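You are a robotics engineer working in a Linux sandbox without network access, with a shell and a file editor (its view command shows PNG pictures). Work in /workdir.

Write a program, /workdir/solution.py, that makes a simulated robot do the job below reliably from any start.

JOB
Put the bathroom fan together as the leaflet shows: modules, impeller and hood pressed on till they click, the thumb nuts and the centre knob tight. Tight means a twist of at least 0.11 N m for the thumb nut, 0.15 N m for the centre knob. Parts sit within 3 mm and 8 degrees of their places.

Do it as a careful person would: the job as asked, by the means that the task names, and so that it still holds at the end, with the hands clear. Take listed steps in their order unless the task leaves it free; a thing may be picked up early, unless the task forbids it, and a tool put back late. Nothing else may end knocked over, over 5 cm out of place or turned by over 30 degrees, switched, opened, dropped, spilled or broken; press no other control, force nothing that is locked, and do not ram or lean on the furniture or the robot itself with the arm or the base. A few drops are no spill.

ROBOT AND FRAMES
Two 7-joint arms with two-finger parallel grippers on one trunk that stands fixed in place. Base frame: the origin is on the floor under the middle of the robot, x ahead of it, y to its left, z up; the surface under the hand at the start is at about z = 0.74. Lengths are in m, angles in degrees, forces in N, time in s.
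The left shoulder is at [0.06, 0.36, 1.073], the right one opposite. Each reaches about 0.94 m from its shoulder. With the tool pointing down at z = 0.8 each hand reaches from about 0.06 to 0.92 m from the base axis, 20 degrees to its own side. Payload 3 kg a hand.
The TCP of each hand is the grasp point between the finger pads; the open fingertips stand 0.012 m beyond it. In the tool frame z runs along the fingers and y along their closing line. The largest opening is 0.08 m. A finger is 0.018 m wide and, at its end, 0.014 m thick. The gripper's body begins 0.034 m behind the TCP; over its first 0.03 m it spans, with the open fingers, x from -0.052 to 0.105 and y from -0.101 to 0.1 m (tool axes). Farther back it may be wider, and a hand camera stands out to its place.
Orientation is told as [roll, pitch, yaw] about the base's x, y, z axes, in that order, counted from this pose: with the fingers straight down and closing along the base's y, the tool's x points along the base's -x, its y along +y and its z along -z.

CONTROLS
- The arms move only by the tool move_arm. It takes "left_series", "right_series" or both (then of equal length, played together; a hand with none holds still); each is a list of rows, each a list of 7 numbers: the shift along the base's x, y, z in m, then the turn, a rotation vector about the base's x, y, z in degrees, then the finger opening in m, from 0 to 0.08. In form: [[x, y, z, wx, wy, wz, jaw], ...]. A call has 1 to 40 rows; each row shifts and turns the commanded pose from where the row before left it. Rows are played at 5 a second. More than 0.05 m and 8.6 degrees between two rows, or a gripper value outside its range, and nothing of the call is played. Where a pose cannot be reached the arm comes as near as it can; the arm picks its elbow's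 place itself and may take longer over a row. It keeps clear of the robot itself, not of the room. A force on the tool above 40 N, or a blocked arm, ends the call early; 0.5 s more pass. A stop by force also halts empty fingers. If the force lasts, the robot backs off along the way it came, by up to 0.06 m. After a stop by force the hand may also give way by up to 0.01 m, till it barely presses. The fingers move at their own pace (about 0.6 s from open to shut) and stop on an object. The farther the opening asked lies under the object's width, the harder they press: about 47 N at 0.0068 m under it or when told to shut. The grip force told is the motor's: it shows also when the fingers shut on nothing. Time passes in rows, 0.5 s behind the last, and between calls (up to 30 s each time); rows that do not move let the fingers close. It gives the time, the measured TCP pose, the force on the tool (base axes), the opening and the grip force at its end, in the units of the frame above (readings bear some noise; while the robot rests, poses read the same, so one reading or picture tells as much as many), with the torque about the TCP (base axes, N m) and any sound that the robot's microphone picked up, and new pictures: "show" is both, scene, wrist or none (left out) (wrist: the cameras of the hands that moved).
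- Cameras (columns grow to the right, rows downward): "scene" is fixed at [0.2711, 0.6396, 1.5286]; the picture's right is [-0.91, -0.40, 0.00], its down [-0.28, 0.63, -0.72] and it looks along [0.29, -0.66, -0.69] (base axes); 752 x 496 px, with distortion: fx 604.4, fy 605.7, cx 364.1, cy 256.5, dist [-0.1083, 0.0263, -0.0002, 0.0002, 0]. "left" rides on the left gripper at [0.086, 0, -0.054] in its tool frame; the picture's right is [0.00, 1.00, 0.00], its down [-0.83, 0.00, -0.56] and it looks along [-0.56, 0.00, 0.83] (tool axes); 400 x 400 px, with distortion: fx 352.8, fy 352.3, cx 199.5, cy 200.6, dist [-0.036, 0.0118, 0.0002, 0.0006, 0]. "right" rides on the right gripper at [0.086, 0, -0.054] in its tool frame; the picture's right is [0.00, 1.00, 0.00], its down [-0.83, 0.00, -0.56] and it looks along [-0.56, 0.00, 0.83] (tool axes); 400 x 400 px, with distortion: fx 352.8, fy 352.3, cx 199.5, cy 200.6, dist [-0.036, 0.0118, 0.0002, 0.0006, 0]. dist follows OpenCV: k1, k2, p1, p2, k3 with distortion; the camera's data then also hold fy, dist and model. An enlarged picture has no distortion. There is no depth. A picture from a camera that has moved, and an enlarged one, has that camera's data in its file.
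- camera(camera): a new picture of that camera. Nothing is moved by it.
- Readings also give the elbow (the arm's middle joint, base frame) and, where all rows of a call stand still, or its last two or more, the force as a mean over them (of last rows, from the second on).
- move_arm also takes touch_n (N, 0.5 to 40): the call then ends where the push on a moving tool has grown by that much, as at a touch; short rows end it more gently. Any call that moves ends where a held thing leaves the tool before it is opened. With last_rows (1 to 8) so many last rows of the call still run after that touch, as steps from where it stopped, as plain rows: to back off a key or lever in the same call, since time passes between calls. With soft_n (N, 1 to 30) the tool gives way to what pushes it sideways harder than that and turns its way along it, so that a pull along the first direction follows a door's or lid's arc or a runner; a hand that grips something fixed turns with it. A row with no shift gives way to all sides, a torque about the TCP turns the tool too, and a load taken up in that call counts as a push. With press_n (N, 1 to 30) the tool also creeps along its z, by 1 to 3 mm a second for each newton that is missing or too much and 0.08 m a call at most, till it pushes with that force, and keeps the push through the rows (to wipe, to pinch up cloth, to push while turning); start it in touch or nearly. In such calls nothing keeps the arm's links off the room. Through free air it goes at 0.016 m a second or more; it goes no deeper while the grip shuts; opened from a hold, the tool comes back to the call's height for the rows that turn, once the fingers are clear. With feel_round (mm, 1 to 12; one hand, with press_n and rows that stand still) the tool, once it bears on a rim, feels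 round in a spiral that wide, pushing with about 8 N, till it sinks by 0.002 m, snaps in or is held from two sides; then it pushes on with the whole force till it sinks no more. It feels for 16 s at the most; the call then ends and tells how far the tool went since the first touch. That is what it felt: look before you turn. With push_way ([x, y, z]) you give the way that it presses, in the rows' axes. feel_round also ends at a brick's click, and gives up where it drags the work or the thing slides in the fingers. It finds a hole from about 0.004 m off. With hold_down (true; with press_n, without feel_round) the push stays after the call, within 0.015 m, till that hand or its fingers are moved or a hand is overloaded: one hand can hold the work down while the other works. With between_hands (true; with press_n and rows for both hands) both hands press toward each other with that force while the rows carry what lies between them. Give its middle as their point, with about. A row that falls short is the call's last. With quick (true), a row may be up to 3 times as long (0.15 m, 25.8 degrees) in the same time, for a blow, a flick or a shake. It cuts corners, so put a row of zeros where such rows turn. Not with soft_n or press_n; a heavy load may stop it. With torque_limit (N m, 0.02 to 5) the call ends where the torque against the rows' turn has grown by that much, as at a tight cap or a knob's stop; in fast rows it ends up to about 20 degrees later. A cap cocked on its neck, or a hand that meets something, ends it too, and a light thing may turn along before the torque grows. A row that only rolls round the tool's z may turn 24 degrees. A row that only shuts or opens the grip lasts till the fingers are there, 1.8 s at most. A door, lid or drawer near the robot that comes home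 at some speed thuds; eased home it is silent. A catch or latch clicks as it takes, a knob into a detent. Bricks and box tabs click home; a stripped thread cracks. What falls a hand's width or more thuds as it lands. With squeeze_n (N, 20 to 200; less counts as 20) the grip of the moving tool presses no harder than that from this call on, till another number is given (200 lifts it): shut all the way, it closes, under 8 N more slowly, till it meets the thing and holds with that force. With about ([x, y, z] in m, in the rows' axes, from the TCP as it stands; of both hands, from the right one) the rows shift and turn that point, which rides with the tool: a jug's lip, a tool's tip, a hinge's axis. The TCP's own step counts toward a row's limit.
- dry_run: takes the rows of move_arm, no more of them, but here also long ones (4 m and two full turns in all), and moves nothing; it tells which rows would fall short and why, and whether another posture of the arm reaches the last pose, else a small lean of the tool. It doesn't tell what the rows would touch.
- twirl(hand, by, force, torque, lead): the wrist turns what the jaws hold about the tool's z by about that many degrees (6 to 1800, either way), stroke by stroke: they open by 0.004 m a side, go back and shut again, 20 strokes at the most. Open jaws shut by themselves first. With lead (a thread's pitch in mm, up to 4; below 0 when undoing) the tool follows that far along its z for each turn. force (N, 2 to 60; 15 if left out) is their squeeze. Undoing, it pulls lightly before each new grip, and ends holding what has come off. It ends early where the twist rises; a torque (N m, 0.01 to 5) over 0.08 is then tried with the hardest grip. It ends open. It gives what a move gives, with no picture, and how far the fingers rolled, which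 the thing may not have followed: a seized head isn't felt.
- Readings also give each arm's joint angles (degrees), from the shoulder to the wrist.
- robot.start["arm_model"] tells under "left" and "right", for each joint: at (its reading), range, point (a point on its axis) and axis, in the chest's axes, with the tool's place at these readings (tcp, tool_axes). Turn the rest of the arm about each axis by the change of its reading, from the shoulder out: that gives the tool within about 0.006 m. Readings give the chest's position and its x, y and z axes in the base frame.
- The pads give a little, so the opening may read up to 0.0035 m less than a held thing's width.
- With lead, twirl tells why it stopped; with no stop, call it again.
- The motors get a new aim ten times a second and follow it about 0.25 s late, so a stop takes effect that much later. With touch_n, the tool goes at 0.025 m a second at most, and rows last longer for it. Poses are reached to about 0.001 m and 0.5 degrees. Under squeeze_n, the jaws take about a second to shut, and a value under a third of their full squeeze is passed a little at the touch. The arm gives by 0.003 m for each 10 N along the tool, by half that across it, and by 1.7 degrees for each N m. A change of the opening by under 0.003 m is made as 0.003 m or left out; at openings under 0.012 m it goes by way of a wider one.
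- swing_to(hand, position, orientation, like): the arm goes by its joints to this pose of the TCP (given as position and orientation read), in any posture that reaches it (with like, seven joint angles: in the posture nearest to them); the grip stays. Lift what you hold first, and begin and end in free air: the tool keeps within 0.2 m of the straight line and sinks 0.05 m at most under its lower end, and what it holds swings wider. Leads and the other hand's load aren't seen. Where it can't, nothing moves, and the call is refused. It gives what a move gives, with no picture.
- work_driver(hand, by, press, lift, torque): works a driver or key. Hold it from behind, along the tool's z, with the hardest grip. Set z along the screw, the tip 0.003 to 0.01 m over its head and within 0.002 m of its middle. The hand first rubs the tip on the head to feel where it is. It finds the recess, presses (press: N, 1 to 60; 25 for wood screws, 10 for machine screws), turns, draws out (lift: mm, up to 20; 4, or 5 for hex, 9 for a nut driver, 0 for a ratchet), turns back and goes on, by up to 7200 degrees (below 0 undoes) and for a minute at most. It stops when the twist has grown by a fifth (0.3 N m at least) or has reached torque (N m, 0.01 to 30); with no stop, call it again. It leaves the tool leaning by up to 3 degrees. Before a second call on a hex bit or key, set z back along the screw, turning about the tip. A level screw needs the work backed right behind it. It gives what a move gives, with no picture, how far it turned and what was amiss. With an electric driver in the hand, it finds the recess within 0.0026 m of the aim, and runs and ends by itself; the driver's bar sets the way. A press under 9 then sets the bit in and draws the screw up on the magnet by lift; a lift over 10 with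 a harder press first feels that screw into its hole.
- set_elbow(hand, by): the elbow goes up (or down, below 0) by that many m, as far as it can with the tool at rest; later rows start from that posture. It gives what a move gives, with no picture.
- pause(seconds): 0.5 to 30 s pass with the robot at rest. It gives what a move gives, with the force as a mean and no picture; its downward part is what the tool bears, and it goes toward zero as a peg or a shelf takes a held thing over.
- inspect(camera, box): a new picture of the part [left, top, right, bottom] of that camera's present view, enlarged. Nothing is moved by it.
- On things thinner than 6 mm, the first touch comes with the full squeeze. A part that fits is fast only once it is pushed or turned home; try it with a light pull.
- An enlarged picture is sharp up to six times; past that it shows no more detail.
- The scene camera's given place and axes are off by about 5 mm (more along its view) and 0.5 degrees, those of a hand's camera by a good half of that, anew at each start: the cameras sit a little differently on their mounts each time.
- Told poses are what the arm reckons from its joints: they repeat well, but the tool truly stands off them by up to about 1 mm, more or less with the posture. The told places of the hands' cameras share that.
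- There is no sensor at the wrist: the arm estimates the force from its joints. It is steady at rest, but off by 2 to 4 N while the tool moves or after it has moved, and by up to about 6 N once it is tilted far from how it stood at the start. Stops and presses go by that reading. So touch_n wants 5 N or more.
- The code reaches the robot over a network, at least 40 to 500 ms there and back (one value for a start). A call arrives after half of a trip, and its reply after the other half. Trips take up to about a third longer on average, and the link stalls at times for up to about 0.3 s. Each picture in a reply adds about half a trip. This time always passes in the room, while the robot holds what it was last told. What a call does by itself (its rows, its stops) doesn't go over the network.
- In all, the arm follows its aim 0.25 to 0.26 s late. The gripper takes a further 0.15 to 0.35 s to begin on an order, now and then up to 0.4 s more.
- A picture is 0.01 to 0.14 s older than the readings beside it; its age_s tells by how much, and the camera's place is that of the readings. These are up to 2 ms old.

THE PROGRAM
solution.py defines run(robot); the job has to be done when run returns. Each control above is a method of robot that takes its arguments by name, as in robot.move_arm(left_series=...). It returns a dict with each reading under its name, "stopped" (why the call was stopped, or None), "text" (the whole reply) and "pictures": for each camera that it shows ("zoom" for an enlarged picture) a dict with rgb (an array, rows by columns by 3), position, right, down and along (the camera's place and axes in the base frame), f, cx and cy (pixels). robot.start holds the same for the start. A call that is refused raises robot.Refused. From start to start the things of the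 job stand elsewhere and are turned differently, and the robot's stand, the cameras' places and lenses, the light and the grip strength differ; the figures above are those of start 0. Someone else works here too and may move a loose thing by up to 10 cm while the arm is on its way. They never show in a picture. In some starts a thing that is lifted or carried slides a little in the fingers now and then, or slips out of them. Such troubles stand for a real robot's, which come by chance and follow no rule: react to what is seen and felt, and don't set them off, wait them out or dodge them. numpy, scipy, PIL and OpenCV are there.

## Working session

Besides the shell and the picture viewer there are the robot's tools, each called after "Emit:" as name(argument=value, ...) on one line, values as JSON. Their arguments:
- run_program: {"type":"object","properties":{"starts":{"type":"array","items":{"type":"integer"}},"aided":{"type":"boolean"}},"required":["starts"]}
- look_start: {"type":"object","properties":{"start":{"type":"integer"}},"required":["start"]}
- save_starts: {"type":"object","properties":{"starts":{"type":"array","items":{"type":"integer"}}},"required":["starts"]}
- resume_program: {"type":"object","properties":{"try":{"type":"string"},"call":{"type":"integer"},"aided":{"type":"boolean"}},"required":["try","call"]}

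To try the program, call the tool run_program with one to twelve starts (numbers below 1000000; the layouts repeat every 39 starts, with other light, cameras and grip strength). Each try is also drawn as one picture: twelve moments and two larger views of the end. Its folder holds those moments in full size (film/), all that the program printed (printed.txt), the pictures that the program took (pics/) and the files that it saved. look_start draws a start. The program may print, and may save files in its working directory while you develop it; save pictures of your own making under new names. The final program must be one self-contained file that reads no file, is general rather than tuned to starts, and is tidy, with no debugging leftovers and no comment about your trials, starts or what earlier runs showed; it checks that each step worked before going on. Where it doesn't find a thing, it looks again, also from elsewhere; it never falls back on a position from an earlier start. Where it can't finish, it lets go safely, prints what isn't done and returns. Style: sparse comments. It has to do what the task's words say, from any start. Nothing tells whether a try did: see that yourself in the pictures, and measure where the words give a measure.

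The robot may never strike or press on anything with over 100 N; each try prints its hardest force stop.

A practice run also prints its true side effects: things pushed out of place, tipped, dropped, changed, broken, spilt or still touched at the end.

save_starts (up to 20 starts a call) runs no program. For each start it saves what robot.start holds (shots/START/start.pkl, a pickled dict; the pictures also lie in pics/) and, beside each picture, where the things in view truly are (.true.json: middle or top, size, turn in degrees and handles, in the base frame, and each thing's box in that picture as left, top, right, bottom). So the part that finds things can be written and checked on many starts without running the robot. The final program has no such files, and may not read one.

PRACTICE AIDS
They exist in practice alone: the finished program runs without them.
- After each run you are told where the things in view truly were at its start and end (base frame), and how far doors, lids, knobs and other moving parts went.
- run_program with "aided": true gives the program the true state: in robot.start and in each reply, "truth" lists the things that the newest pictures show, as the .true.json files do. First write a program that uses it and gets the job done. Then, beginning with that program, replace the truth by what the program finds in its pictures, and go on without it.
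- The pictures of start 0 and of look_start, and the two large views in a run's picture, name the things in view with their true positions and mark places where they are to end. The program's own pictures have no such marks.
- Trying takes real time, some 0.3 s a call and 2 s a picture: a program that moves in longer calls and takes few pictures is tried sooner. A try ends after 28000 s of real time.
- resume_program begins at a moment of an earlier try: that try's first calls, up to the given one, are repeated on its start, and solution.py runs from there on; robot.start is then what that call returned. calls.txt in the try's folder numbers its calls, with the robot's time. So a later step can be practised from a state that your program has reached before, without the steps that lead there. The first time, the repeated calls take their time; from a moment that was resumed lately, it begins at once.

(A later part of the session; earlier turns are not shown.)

Emit:
run_program(starts=[1092,1095,1098,1101,1104,1107,1110,1113,1116,1119,1122,1125])

```text
start 1092: the program ran to its end; ended at 1541 s after 702 calls; force stops 1, the hardest at 40 N; side effects: none; picture: runs/062_start1092/film.png
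truly, at the start (base frame, m): fan back plate middle [0.643, -0.136, 0.758], turned -74.0 degrees; rubber bush middle [0.507, 0.246, 0.745], turned -17.0 degrees; rubber bush middle [0.482, -0.21, 0.745], turned 127.0 degrees; rubber bush middle [0.508, 0.056, 0.745], turned -85.0 degrees; fan motor middle [0.659, 0.05, 0.769], turned -90.0 degrees; capacitor middle [0.457, -0.005, 0.757], turned -139.0 degrees; filter mat middle [0.865, -0.491, 0.748], turned 101.0 degrees; front disc middle [0.486, -0.35, 0.748], turned 80.0 degrees; thumb nut middle [0.501, 0.134, 0.746], turned -161.0 degrees; thumb nut middle [0.742, 0.102, 0.746], turned 144.0 degrees; thumb nut middle [0.525, 0.021, 0.746], turned 91.0 degrees; impeller middle [0.731, 0.26, 0.753], turned -150.0 degrees; timer module middle [0.743, 0.039, 0.751], turned -174.0 degrees; humidity module middle [0.469, -0.158, 0.751], turned -82.0 degrees; fan hood middle [0.676, -0.385, 0.801], turned -91.0 degrees; centre knob middle [0.491, -0.534, 0.749], turned 58.0 degrees
truly, at the end (base frame, m): fan back plate middle [0.609, -0.121, 0.758], turned -69.0 degrees; rubber bush middle [0.6, -0.175, 0.755], turned -56.0 degrees; rubber bush middle [0.66, -0.1, 0.755], turned -96.0 degrees; fan motor middle [0.621, -0.115, 0.777], turned -69.0 degrees; capacitor middle [0.552, -0.143, 0.761], turned -148.0 degrees; filter mat middle [0.942, -0.513, 0.748], turned 101.0 degrees; thumb nut middle [0.566, -0.086, 0.769], turned 168.0 degrees; thumb nut middle [0.601, -0.175, 0.769], turned 101.0 degrees; thumb nut middle [0.66, -0.101, 0.769], turned 79.0 degrees; impeller middle [0.608, -0.12, 0.801], turned -174.0 degrees; timer module middle [0.643, -0.05, 0.763], turned 111.0 degrees; fan hood middle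 [0.609, -0.121, 0.805], turned -69.0 degrees
the humidity module does not go on
the fingers did not close on the filter mat
the filter mat cannot be reached
the filter mat cannot be reached
the filter mat cannot be reached
the filter mat cannot be reached
the filter mat cannot be reached
the filter mat cannot be reached
the filter mat cannot be reached
giving up
not done: filter mat, front disc, centre knob

start 1095: the program ran to its end; ended at 1765 s after 601 calls; force stops 0; side effects: none; picture: runs/062_start1095/film.png
truly, at the start (base frame, m): fan back plate middle [0.663, 0.043, 0.758], turned -89.0 degrees; rubber bush middle [0.79, 0.141, 0.745], turned 128.0 degrees; rubber bush middle [0.508, 0.376, 0.745], turned 49.0 degrees; rubber bush middle [0.528, 0.103, 0.745], turned -153.0 degrees; fan motor middle [0.716, 0.242, 0.769], turned -28.0 degrees; capacitor middle [0.611, 0.449, 0.757], turned 12.0 degrees; filter mat middle [0.841, -0.36, 0.748], turned 76.0 degrees; front disc middle [0.573, -0.173, 0.748], turned -83.0 degrees; thumb nut middle [0.601, 0.338, 0.746], turned 50.0 degrees; thumb nut middle [0.567, 0.276, 0.746], turned -6.0 degrees; thumb nut middle [0.488, 0.245, 0.746], turned 59.0 degrees; impeller middle [0.787, 0.449, 0.753], turned 146.0 degrees; timer module middle [0.513, 0.183, 0.751], turned 151.0 degrees; humidity module middle [0.496, 0.471, 0.751], turned -147.0 degrees; fan hood middle [0.775, -0.172, 0.801], turned -95.0 degrees; centre knob middle [0.549, -0.31, 0.749], turned -119.0 degrees
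truly, at the end (base frame, m): fan back plate middle [0.615, 0.075, 0.758], turned -95.0 degrees; rubber bush middle [0.584, 0.029, 0.755], turned 65.0 degrees; rubber bush middle [0.67, 0.069, 0.755], turned 42.0 degrees; rubber bush middle [0.591, 0.124, 0.755], turned 139.0 degrees; fan motor middle [0.629, 0.073, 0.777], turned -95.0 degrees; capacitor middle [0.554, 0.08, 0.761], turned 8.0 degrees; filter mat middle [0.616, 0.074, 0.83], turned 146.0 degrees; front disc middle [0.615, 0.074, 0.848], turned -72.0 degrees; thumb nut middle [0.583, 0.029, 0.769], turned 21.0 degrees; thumb nut middle [0.591, 0.124, 0.769], turned -48.0 degrees; thumb nut middle [0.67, 0.07, 0.769], turned 45.0 degrees; impeller middle [0.615, 0.074, 0.801], turned 126.0 degrees; timer module middle [0.676, 0.123, 0.763], turned 86.0 degrees; fan hood middle [0.615, 0.075, 0.805], turned -94.0 degrees; centre knob middle [0.615, 0.075, 0.865], turned -100.0 degrees
the fan is together

start 1098: the program ran to its end; ended at 1552 s after 541 calls; force stops 0; side effects: none; picture: runs/062_start1098/film.png
truly, at the start (base frame, m): fan back plate middle [0.643, 0.025, 0.758], turned -93.0 degrees; rubber bush middle [0.552, 0.172, 0.745], turned 171.0 degrees; rubber bush middle [0.803, 0.214, 0.745], turned -130.0 degrees; rubber bush middle [0.713, 0.2, 0.745], turned -113.0 degrees; fan motor middle [0.538, 0.278, 0.769], turned 96.0 degrees; capacitor middle [0.651, 0.21, 0.757], turned 86.0 degrees; filter mat middle [0.545, -0.361, 0.748], turned 94.0 degrees; front disc middle [0.537, -0.173, 0.748], turned -179.0 degrees; thumb nut middle [0.768, 0.342, 0.746], turned -21.0 degrees; thumb nut middle [0.793, 0.057, 0.746], turned 162.0 degrees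; thumb nut middle [0.81, 0.399, 0.746], turned -9.0 degrees; impeller middle [0.57, 0.498, 0.753], turned 153.0 degrees; timer module middle [0.705, 0.277, 0.751], turned -166.0 degrees; humidity module middle [0.761, 0.466, 0.751], turned -84.0 degrees; fan hood middle [0.741, -0.222, 0.801], turned -87.0 degrees; centre knob middle [0.496, -0.048, 0.749], turned 129.0 degrees
truly, at the end (base frame, m): fan back plate middle [0.632, 0.021, 0.758], turned -97.0 degrees; rubber bush middle [0.61, 0.071, 0.755], turned 165.0 degrees; rubber bush middle [0.599, -0.024, 0.755], turned 177.0 degrees; rubber bush middle [0.686, 0.014, 0.755], turned -105.0 degrees; fan motor middle [0.627, 0.033, 0.777], turned 23.0 degrees; capacitor middle [0.571, 0.027, 0.761], turned 94.0 degrees; front disc middle [0.631, 0.021, 0.848], turned -170.0 degrees; thumb nut middle [0.686, 0.014, 0.769], turned -38.0 degrees; thumb nut middle [0.599, -0.024, 0.769], turned 94.0 degrees; thumb nut middle [0.61, 0.071, 0.769], turned -54.0 degrees; impeller middle [0.632, 0.021, 0.801], turned 117.0 degrees; timer module middle [0.694, 0.067, 0.763], turned -97.0 degrees; humidity module middle [0.682, -0.038, 0.763], turned 83.0 degrees; fan hood middle [0.632, 0.021, 0.805], turned -97.0 degrees; centre knob middle [0.632, 0.021, 0.865], turned -170.0 degrees
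the fan is together

start 1101: the program ran to its end; ended at 1678 s after 601 calls; force stops 0; side effects: none; picture: runs/062_start1101/film.png
truly, at the start (base frame, m): fan back plate middle [0.625, 0.059, 0.758], turned -82.0 degrees; rubber bush middle [0.493, 0.15, 0.745], turned -160.0 degrees; rubber bush middle [0.468, 0.107, 0.745], turned -151.0 degrees; rubber bush middle [0.559, 0.229, 0.745], turned 13.0 degrees; fan motor middle [0.679, 0.279, 0.769], turned -72.0 degrees; capacitor middle [0.569, 0.276, 0.757], turned -8.0 degrees; filter mat middle [0.834, -0.39, 0.748], turned -87.0 degrees; front disc middle [0.522, -0.134, 0.748], turned -1.0 degrees; thumb nut middle [0.823, 0.25, 0.746], turned 92.0 degrees; thumb nut middle [0.817, 0.114, 0.746], turned -128.0 degrees; thumb nut middle [0.785, 0.513, 0.746], turned -113.0 degrees; impeller middle [0.664, 0.422, 0.753], turned -75.0 degrees; timer module middle [0.537, 0.414, 0.751], turned 159.0 degrees; humidity module middle [0.829, 0.402, 0.751], turned -160.0 degrees; fan hood middle [0.722, -0.165, 0.801], turned -99.0 degrees; centre knob middle [0.625, -0.401, 0.749], turned -170.0 degrees
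truly, at the end (base frame, m): fan back plate middle [0.652, 0.112, 0.758], turned -87.0 degrees; fan motor middle [0.665, 0.112, 0.777], turned -87.0 degrees; capacitor middle [0.591, 0.108, 0.761], turned -4.0 degrees; front disc middle [0.653, 0.111, 0.848], turned 2.0 degrees; thumb nut middle [0.621, 0.157, 0.769], turned 65.0 degrees; thumb nut middle [0.627, 0.062, 0.769], turned 126.0 degrees; impeller middle [0.651, 0.112, 0.801], turned -102.0 degrees; humidity module middle [0.712, 0.062, 0.763], turned 92.0 degrees; fan hood middle [0.652, 0.112, 0.805], turned -86.0 degrees; centre knob middle [0.652, 0.112, 0.865], turned -146.0 degrees
the fan is together

start 1104: the program ran to its end; ended at 1658 s after 587 calls; force stops 0; side effects: none; picture: runs/062_start1104/film.png
truly, at the start (base frame, m): fan back plate middle [0.615, -0.054, 0.758], turned -93.0 degrees; rubber bush middle [0.473, 0.128, 0.745], turned 173.0 degrees; rubber bush middle [0.666, 0.091, 0.745], turned -142.0 degrees; rubber bush middle [0.427, -0.089, 0.745], turned 8.0 degrees; fan motor middle [0.752, 0.131, 0.769], turned 99.0 degrees; capacitor middle [0.463, 0.089, 0.757], turned 121.0 degrees; filter mat middle [0.817, -0.463, 0.748], turned 63.0 degrees; front disc middle [0.472, -0.262, 0.748], turned 94.0 degrees; thumb nut middle [0.475, 0.027, 0.746], turned -65.0 degrees; thumb nut middle [0.6, 0.123, 0.746], turned 127.0 degrees; thumb nut middle [0.548, 0.405, 0.746], turned 162.0 degrees; impeller middle [0.726, 0.323, 0.753], turned 6.0 degrees; timer module middle [0.63, 0.331, 0.751], turned -106.0 degrees; humidity module middle [0.482, 0.288, 0.751], turned -90.0 degrees; fan hood middle [0.684, -0.265, 0.801], turned 87.0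 degrees; centre knob middle [0.476, -0.422, 0.749], turned 16.0 degrees
truly, at the end (base frame, m): fan back plate middle [0.576, -0.017, 0.758], turned -95.0 degrees; rubber bush middle [0.545, -0.062, 0.755], turned 163.0 degrees; rubber bush middle [0.552, 0.033, 0.755], turned -145.0 degrees; rubber bush middle [0.63, -0.021, 0.755], turned -29.0 degrees; fan motor middle [0.568, -0.028, 0.777], turned 145.0 degrees; capacitor middle [0.515, -0.012, 0.761], turned 146.0 degrees; filter mat middle [0.576, -0.018, 0.83], turned 88.0 degrees; front disc middle [0.576, -0.018, 0.848], turned 104.0 degrees; thumb nut middle [0.552, 0.032, 0.769], turned -145.0 degrees; thumb nut middle [0.544, -0.062, 0.769], turned 104.0 degrees; impeller middle [0.576, -0.017, 0.801], turned -14.0 degrees; timer module middle [0.637, 0.031, 0.763], turned 86.0 degrees; humidity module middle [0.628, -0.075, 0.763], turned -95.0 degrees; fan hood middle [0.576, -0.017, 0.805], turned 85.0 degrees; centre knob middle [0.576, -0.017, 0.865], turned 46.0 degrees
the fan is together

start 1107: the program ran to its end; ended at 1763 s after 585 calls; force stops 0; side effects: none; picture: runs/062_start1107/film.png
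truly, at the start (base frame, m): fan back plate middle [0.527, -0.113, 0.758], turned 93.0 degrees; rubber bush middle [0.649, 0.365, 0.745], turned 50.0 degrees; rubber bush middle [0.473, 0.166, 0.745], turned -132.0 degrees; rubber bush middle [0.429, 0.109, 0.745], turned 176.0 degrees; fan motor middle [0.576, 0.166, 0.769], turned -38.0 degrees; capacitor middle [0.689, 0.248, 0.757], turned 34.0 degrees; filter mat middle [0.746, -0.582, 0.748], turned 78.0 degrees; front disc middle [0.46, -0.416, 0.748], turned -93.0 degrees; thumb nut middle [0.599, 0.056, 0.746], turned -22.0 degrees; thumb nut middle [0.814, 0.177, 0.746], turned 161.0 degrees; thumb nut middle [0.698, 0.034, 0.746], turned 170.0 degrees; impeller middle [0.466, 0.321, 0.753], turned -93.0 degrees; timer module middle [0.772, 0.25, 0.751], turned -150.0 degrees; humidity module middle [0.702, -0.066, 0.751], turned 179.0 degrees; fan hood middle [0.672, -0.325, 0.801], turned -95.0 degrees; centre knob middle [0.644, -0.454, 0.749], turned 100.0 degrees
truly, at the end (base frame, m): fan back plate middle [0.503, -0.07, 0.758], turned 85.0 degrees; rubber bush middle [0.449, -0.066, 0.755], turned 41.0 degrees; fan motor middle [0.511, -0.059, 0.777], turned -35.0 degrees; capacitor middle [0.565, -0.076, 0.761], turned 28.0 degrees; front disc middle [0.504, -0.069, 0.848], turned -54.0 degrees; thumb nut middle [0.526, -0.12, 0.769], turned -37.0 degrees; thumb nut middle [0.535, -0.025, 0.769], turned 106.0 degrees; thumb nut middle [0.449, -0.065, 0.769], turned 159.0 degrees; timer module middle [0.442, -0.118, 0.763], turned -95.0 degrees; humidity module middle [0.451, -0.012, 0.763], turned 85.0 degrees; fan hood middle [0.503, -0.07, 0.805], turned -96.0 degrees; centre knob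 middle [0.503, -0.07, 0.865], turned 128.0 degrees
the fan is together

start 1110: the program ran to its end; ended at 1865 s after 587 calls; force stops 0; side effects: none; picture: runs/062_start1110/film.png
truly, at the start (base frame, m): fan back plate middle [0.673, 0.032, 0.758], turned -103.0 degrees; rubber bush middle [0.494, 0.337, 0.745], turned -97.0 degrees; rubber bush middle [0.463, 0.282, 0.745], turned 127.0 degrees; rubber bush middle [0.519, 0.406, 0.745], turned -46.0 degrees; fan motor middle [0.709, 0.25, 0.769], turned -90.0 degrees; capacitor middle [0.604, 0.474, 0.757], turned -150.0 degrees; filter mat middle [0.639, -0.487, 0.748], turned 12.0 degrees; front disc middle [0.614, -0.184, 0.748], turned -100.0 degrees; thumb nut middle [0.822, 0.267, 0.746], turned 64.0 degrees; thumb nut middle [0.828, 0.186, 0.746], turned -91.0 degrees; thumb nut middle [0.821, 0.051, 0.746], turned 99.0 degrees; impeller middle [0.773, 0.375, 0.753], turned 5.0 degrees; timer module middle [0.558, 0.273, 0.751], turned -149.0 degrees; humidity module middle [0.657, 0.394, 0.751], turned -21.0 degrees; fan hood middle [0.823, -0.205, 0.801], turned 164.0 degrees; centre knob middle [0.507, -0.32, 0.749], turned 175.0 degrees
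truly, at the end (base frame, m): fan back plate middle [0.65, 0.029, 0.758], turned -104.0 degrees; rubber bush middle [0.703, 0.017, 0.755], turned -96.0 degrees; rubber bush middle [0.634, 0.082, 0.755], turned 135.0 degrees; rubber bush middle [0.612, -0.01, 0.755], turned -74.0 degrees; fan motor middle [0.664, 0.026, 0.777], turned -104.0 degrees; capacitor middle [0.591, 0.044, 0.761], turned -164.0 degrees; front disc middle [0.65, 0.03, 0.848], turned -99.0 degrees; thumb nut middle [0.704, 0.016, 0.769], turned 30.0 degrees; thumb nut middle [0.635, 0.082, 0.769], turned -143.0 degrees; thumb nut middle [0.612, -0.011, 0.769], turned 5.0 degrees; impeller middle [0.65, 0.029, 0.801], turned -8.0 degrees; timer module middle [0.718, 0.067, 0.763], turned -104.0 degrees; humidity module middle [0.693, -0.036, 0.763], turned -103.0 degrees; fan hood middle [0.65, 0.029, 0.805], turned 166.0 degrees; centre knob middle [0.65, 0.029, 0.865], turned -176.0 degrees
the fan is together

start 1113: the program ran to its end; ended at 1713 s after 681 calls; force stops 0; side effects: none; picture: runs/062_start1113/film.png
truly, at the start (base frame, m): fan back plate middle [0.62, 0.082, 0.758], turned -77.0 degrees; rubber bush middle [0.757, 0.174, 0.745], turned 149.0 degrees; rubber bush middle [0.464, 0.418, 0.745], turned -113.0 degrees; rubber bush middle [0.695, 0.317, 0.745], turned 92.0 degrees; fan motor middle [0.509, 0.291, 0.769], turned -110.0 degrees; capacitor middle [0.459, 0.166, 0.757], turned 76.0 degrees; filter mat middle [0.701, -0.461, 0.748], turned -177.0 degrees; front disc middle [0.496, -0.18, 0.748], turned -91.0 degrees; thumb nut middle [0.647, 0.254, 0.746], turned 94.0 degrees; thumb nut middle [0.458, 0.102, 0.746], turned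 151.0 degrees; thumb nut middle [0.754, 0.253, 0.746], turned 176.0 degrees; impeller middle [0.69, 0.5, 0.753], turned 15.0 degrees; timer module middle [0.552, 0.41, 0.751], turned -111.0 degrees; humidity module middle [0.811, 0.318, 0.751], turned 174.0 degrees; fan hood middle [0.694, -0.169, 0.801], turned -74.0 degrees; centre knob middle [0.468, -0.321, 0.749], turned 8.0 degrees
truly, at the end (base frame, m): fan back plate middle [0.62, 0.105, 0.758], turned -83.0 degrees; rubber bush middle [0.587, 0.149, 0.755], turned 134.0 degrees; rubber bush middle [0.599, 0.054, 0.755], turned 70.0 degrees; fan motor middle [0.633, 0.107, 0.777], turned -83.0 degrees; front disc middle [0.62, 0.104, 0.848], turned -84.0 degrees; thumb nut middle [0.675, 0.111, 0.769], turned 109.0 degrees; thumb nut middle [0.599, 0.054, 0.769], turned 170.0 degrees; impeller middle [0.62, 0.105, 0.801], turned -23.0 degrees; timer module middle [0.67, 0.164, 0.763], turned -83.0 degrees; humidity module middle [0.683, 0.059, 0.763], turned 97.0 degrees; fan hood middle [0.62, 0.105, 0.805], turned -83.0 degrees; centre knob middle [0.62, 0.105, 0.865], turned 29.0 degrees
the fan is together

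start 1116: the program ran to its end; ended at 2035 s after 705 calls; force stops 0; side effects: none; picture: runs/062_start1116/film.png
truly, at the start (base frame, m): fan back plate middle [0.616, -0.156, 0.758], turned -165.0 degrees; rubber bush middle [0.727, 0.197, 0.745], turned -97.0 degrees; rubber bush middle [0.599, 0.051, 0.745], turned -25.0 degrees; rubber bush middle [0.634, 0.048, 0.745], turned 4.0 degrees; fan motor middle [0.826, -0.029, 0.769], turned -168.0 degrees; capacitor middle [0.831, 0.249, 0.757], turned -78.0 degrees; filter mat middle [0.752, -0.62, 0.748], turned 136.0 degrees; front disc middle [0.599, -0.386, 0.748], turned -93.0 degrees; thumb nut middle [0.754, 0.077, 0.746], turned -113.0 degrees; thumb nut middle [0.779, -0.208, 0.746], turned 102.0 degrees; thumb nut middle [0.557, 0.271, 0.746], turned 23.0 degrees; impeller middle [0.866, 0.332, 0.753], turned -10.0 degrees; timer module middle [0.689, 0.028, 0.751], turned 109.0 degrees; humidity module middle [0.546, 0.059, 0.751], turned 141.0 degrees; fan hood middle [0.78, -0.368, 0.801], turned -90.0 degrees; centre knob middle [0.576, -0.507, 0.749], turned 79.0 degrees
truly, at the end (base frame, m): fan back plate middle [0.569, -0.131, 0.758], turned -173.0 degrees; rubber bush middle [0.518, -0.109, 0.755], turned -179.0 degrees; rubber bush middle [0.613, -0.098, 0.755], turned -19.0 degrees; rubber bush middle [0.576, -0.186, 0.755], turned 31.0 degrees; fan motor middle [0.57, -0.145, 0.777], turned -172.0 degrees; capacitor middle [0.561, -0.07, 0.761], turned -148.0 degrees; filter mat middle [0.568, -0.131, 0.83], turned 144.0 degrees; front disc middle [0.569, -0.13, 0.848], turned -73.0 degrees; thumb nut middle [0.518, -0.11, 0.769], turned -135.0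 degrees; thumb nut middle [0.576, -0.186, 0.769], turned -120.0 degrees; timer module middle [0.629, -0.181, 0.763], turned 8.0 degrees; humidity module middle [0.523, -0.194, 0.764], turned 8.0 degrees; fan hood middle [0.569, -0.131, 0.805], turned -83.0 degrees; centre knob middle [0.569, -0.131, 0.865], turned 107.0 degrees
the left hand was stopped: stopped in row 14 (left hand): the held thing left the tool; the commanded pose is now the measured one
the fan is together

start 1119: the program ran to its end; ended at 1743 s after 605 calls; force stops 0; side effects: none; picture: runs/062_start1119/film.png
truly, at the start (base frame, m): fan back plate middle [0.684, -0.025, 0.758], turned 82.0 degrees; rubber bush middle [0.589, 0.115, 0.745], turned 147.0 degrees; rubber bush middle [0.57, 0.294, 0.745], turned -56.0 degrees; rubber bush middle [0.537, 0.23, 0.745], turned -9.0 degrees; fan motor middle [0.671, 0.163, 0.769], turned -88.0 degrees; capacitor middle [0.755, 0.321, 0.757], turned 75.0 degrees; filter mat middle [0.613, -0.495, 0.748], turned -72.0 degrees; front disc middle [0.501, -0.291, 0.748], turned -91.0 degrees; thumb nut middle [0.478, 0.023, 0.746], turned -63.0 degrees; thumb nut middle [0.524, -0.039, 0.746], turned 144.0 degrees; thumb nut middle [0.647, 0.43, 0.746], turned -138.0 degrees; impeller middle [0.652, 0.31, 0.753], turned 1.0 degrees; timer module middle [0.778, 0.23, 0.751], turned -44.0 degrees; humidity module middle [0.502, 0.166, 0.751], turned 54.0 degrees; fan hood middle [0.685, -0.248, 0.801], turned -90.0 degrees; centre knob middle [0.451, -0.51, 0.749], turned 32.0 degrees
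truly, at the end (base frame, m): fan back plate middle [0.688, 0.025, 0.758], turned 81.0 degrees; rubber bush middle [0.723, 0.068, 0.755], turned 107.0 degrees; rubber bush middle [0.707, -0.026, 0.755], turned -94.0 degrees; rubber bush middle [0.633, 0.035, 0.755], turned -4.0 degrees; fan motor middle [0.697, 0.035, 0.777], turned -39.0 degrees; capacitor middle [0.749, 0.015, 0.761], turned 80.0 degrees; filter mat middle [0.688, 0.024, 0.83], turned -21.0 degrees; front disc middle [0.688, 0.024, 0.848], turned -86.0 degrees; thumb nut middle [0.707, -0.026, 0.769], turned -71.0 degrees; thumb nut middle [0.634, 0.034, 0.769], turned 108.0 degrees; impeller middle [0.688, 0.024, 0.801], turned -23.0 degrees; timer module middle [0.623, -0.018, 0.763], turned 81.0 degrees; humidity module middle [0.641, 0.087, 0.763], turned 80.0 degrees; fan hood middle [0.688, 0.025, 0.805], turned -99.0 degrees; centre knob middle [0.688, 0.025, 0.865], turned 66.0 degrees
the fan is together

start 1122: the program ran to its end; ended at 1799 s after 597 calls; force stops 0; side effects: none; picture: runs/062_start1122/film.png
truly, at the start (base frame, m): fan back plate middle [0.744, -0.053, 0.758], turned -175.0 degrees; rubber bush middle [0.705, 0.256, 0.745], turned -79.0 degrees; rubber bush middle [0.588, 0.286, 0.745], turned 20.0 degrees; rubber bush middle [0.649, 0.206, 0.745], turned 35.0 degrees; fan motor middle [0.773, 0.154, 0.769], turned 81.0 degrees; capacitor middle [0.865, 0.188, 0.757], turned 177.0 degrees; filter mat middle [0.786, -0.474, 0.748], turned -11.0 degrees; front disc middle [0.597, -0.294, 0.748], turned -95.0 degrees; thumb nut middle [0.593, 0.091, 0.746], turned 165.0 degrees; thumb nut middle [0.67, 0.1, 0.746], turned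 -23.0 degrees; thumb nut middle [0.756, 0.364, 0.746], turned 57.0 degrees; impeller middle [0.878, 0.316, 0.753], turned 173.0 degrees; timer module middle [0.601, 0.145, 0.751], turned 117.0 degrees; humidity module middle [0.625, 0.423, 0.751], turned -139.0 degrees; fan hood middle [0.79, -0.284, 0.801], turned -83.0 degrees; centre knob middle [0.589, -0.535, 0.749], turned -74.0 degrees
truly, at the end (base frame, m): fan back plate middle [0.653, -0.028, 0.758], turned -176.0 degrees; rubber bush middle [0.603, -0.004, 0.755], turned -39.0 degrees; rubber bush middle [0.698, 0.003, 0.755], turned 27.0 degrees; rubber bush middle [0.656, -0.083, 0.755], turned -14.0 degrees; fan motor middle [0.64, -0.021, 0.777], turned 64.0 degrees; capacitor middle [0.649, 0.033, 0.761], turned 112.0 degrees; front disc middle [0.653, -0.028, 0.848], turned -77.0 degrees; thumb nut middle [0.657, -0.082, 0.769], turned 149.0 degrees; thumb nut middle [0.699, 0.003, 0.769], turned -45.0 degrees; thumb nut middle [0.604, -0.004, 0.769], turned 44.0 degrees; impeller middle [0.653, -0.027, 0.801], turned 117.0 degrees; timer module middle [0.71, -0.081, 0.763], turned -176.0 degrees; fan hood middle [0.653, -0.028, 0.805], turned -86.0 degrees; centre knob middle [0.653, -0.028, 0.865], turned -47.0 degrees
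the fan is together

start 1125: the program ran to its end; ended at 1927 s after 692 calls; force stops 0; side effects: none; picture: runs/062_start1125/film.png
truly, at the start (base frame, m): fan back plate middle [0.579, 0.009, 0.758], turned -88.0 degrees; rubber bush middle [0.51, 0.156, 0.745], turned 60.0 degrees; rubber bush middle [0.57, 0.451, 0.745], turned 15.0 degrees; rubber bush middle [0.59, 0.162, 0.745], turned 117.0 degrees; fan motor middle [0.486, 0.253, 0.769], turned 89.0 degrees; capacitor middle [0.518, 0.403, 0.757], turned 165.0 degrees; filter mat middle [0.699, -0.399, 0.748], turned -77.0 degrees; front disc middle [0.498, -0.211, 0.748], turned -120.0 degrees; thumb nut middle [0.405, 0.047, 0.746], turned -60.0 degrees; thumb nut middle [0.401, 0.422, 0.746], turned 57.0 degrees; thumb nut middle [0.705, 0.466, 0.746], turned 38.0 degrees; impeller middle [0.636, 0.33, 0.753], turned -86.0 degrees; timer module middle [0.457, 0.381, 0.751], turned -103.0 degrees; humidity module middle [0.636, 0.509, 0.751], turned -130.0 degrees; fan hood middle [0.497, -0.456, 0.801], turned 103.0 degrees; centre knob middle [0.38, 0.1, 0.749], turned 7.0 degrees
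truly, at the end (base frame, m): fan back plate middle [0.588, 0.003, 0.758], turned -90.0 degrees; rubber bush middle [0.561, -0.045, 0.755], turned 42.0 degrees; rubber bush middle [0.642, 0.002, 0.755], turned 16.0 degrees; rubber bush middle [0.56, 0.051, 0.755], turned 116.0 degrees; fan motor middle [0.58, 0.016, 0.777], turned 30.0 degrees; capacitor middle [0.526, 0.003, 0.761], turned 164.0 degrees; filter mat middle [0.588, 0.002, 0.83], turned -44.0 degrees; front disc middle [0.588, 0.003, 0.848], turned -120.0 degrees; thumb nut middle [0.643, 0.003, 0.769], turned 15.0 degrees; impeller middle [0.587, 0.004, 0.801], turned -117.0 degrees; humidity module middle [0.644, -0.05, 0.763], turned -90.0 degrees; fan hood middle [0.588, 0.003, 0.805], turned 90.0 degrees; centre knob middle [0.588, 0.003, 0.865], turned 1.0 degrees
the left hand was stopped: stopped in row 11 (left hand): the held thing left the tool; the commanded pose is now the measured one
the fan is together
```

```bash
cd /workdir; cat runs/062_start1092/printed.txt | head -30; tail -n 110 runs/062_start1092/calls.txt | cut -c1-220; ls runs/062_start1092/pics | tail -50
```

```text
the humidity module does not go on
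the fingers did not close on the filter mat
the filter mat cannot be reached
the filter mat cannot be reached
the filter mat cannot be reached
the filter mat cannot be reached
the filter mat cannot be reached
the filter mat cannot be reached
the filter mat cannot be reached
giving up
not done: filter mat, front disc, centre knob
593 1357.4 s move_arm
594 1358.2 s move_arm
595 1359.0 s move_arm
596 1359.8 s move_arm
597 1360.6 s move_arm
598 1361.8 s move_arm
599 1362.8 s move_arm
600 1363.0 s inspect
601 1363.2 s inspect
602 1369.6 s move_arm
603 1375.3 s move_arm
604 1375.4 s inspect
605 1378.5 s move_arm
606 1379.7 s move_arm
607 1382.5 s move_arm
608 1382.6 s inspect
609 1382.9 s inspect
610 1383.8 s move_arm
611 1387.8 s move_arm
612 1388.6 s move_arm
613 1389.5 s move_arm
614 1390.2 s move_arm
615 1391.5 s move_arm
616 1392.5 s move_arm
617 1392.6 s inspect
618 1392.8 s inspect
619 1397.8 s move_arm
620 1403.5 s move_arm
621 1403.6 s inspect
622 1408.4 s move_arm
623 1408.5 s inspect
624 1411.6 s move_arm
625 1413.3 s move_arm
626 1417.7 s move_arm
627 1417.8 s inspect
628 1418.8 s move_arm
629 1423.0 s move_arm
630 1423.9 s move_arm
631 1424.7 s move_arm
632 1425.5 s move_arm
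633 1426.3 s move_arm
634 1427.1 s move_arm
635 1428.0 s move_arm
636 1429.5 s move_arm
637 1430.5 s move_arm
638 1430.6 s inspect
639 1430.8 s inspect
640 1437.4 s move_arm
641 1441.7 s move_arm
642 1441.8 s inspect
643 1445.4 s move_arm
644 1445.5 s inspect
645 1448.6 s move_arm
646 1450.3 s move_arm
647 1454.0 s move_arm
648 1454.1 s inspect
649 1455.8 s move_arm
650 1459.9 s move_arm
651 1460.7 s move_arm
652 1461.5 s move_arm
653 1462.3 s move_arm
654 1463.2 s move_arm
655 1464.0 s move_arm
656 1465.2 s move_arm
657 1466.2 s move_arm
658 1466.3 s inspect
659 1466.5 s inspect
660 1469.1 s move_arm
661 1469.2 s inspect
662 1474.5 s move_arm
663 1474.6 s inspect
664 1477.7 s move_arm
665 1479.1 s move_arm
666 1480.7 s move_arm
667 1481.7 s move_arm
668 1486.7 s move_arm
669 1486.8 s inspect
670 1492.8 s move_arm
671 1492.9 s inspect
672 1498.4 s move_arm
673 1498.6 s inspect
674 1499.2 s inspect
675 1499.5 s inspect
676 1500.1 s inspect
677 1500.8 s inspect
678 1501.5 s inspect
679 1502.2 s inspect
680 1502.9 s inspect
681 1503.6 s inspect
682 1507.7 s move_arm
683 1507.8 s inspect
684 1509.7 s move_arm
685 1509.8 s inspect
686 1511.7 s move_arm
687 1511.8 s inspect
688 1516.2 s move_arm
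689 1517.4 s move_arm
690 1519.4 s move_arm
691 1520.6 s move_arm
692 1523.0 s move_arm
693 1524.0 s move_arm
694 1525.8 s move_arm
695 1527.1 s move_arm
696 1529.0 s move_arm
697 1530.2 s move_arm
698 1532.0 s move_arm
699 1533.4 s move_arm
700 1535.2 s move_arm
701 1536.4 s move_arm
702 1540.5 s move_arm
675_zoom.json
675_zoom.png
679_zoom.json
679_zoom.png
690_zoom.json
690_zoom.png
691_zoom.json
691_zoom.png
694_zoom.json
694_zoom.png
696_zoom.json
696_zoom.png
700_zoom.json
700_zoom.png
710_zoom.json
710_zoom.png
711_zoom.json
711_zoom.png
713_zoom.json
713_zoom.png
715_zoom.json
715_zoom.png
722_zoom.json
722_zoom.png
724_zoom.json
724_zoom.png
726_zoom.json
726_zoom.png
727_zoom.json
727_zoom.png
728_zoom.json
728_zoom.png
729_zoom.json
729_zoom.png
730_zoom.json
730_zoom.png
731_zoom.json
731_zoom.png
732_zoom.json
732_zoom.png
733_zoom.json
733_zoom.png
734_zoom.json
734_zoom.png
736_zoom.json
736_zoom.png
738_zoom.json
738_zoom.png
740_zoom.json
740_zoom.png
```

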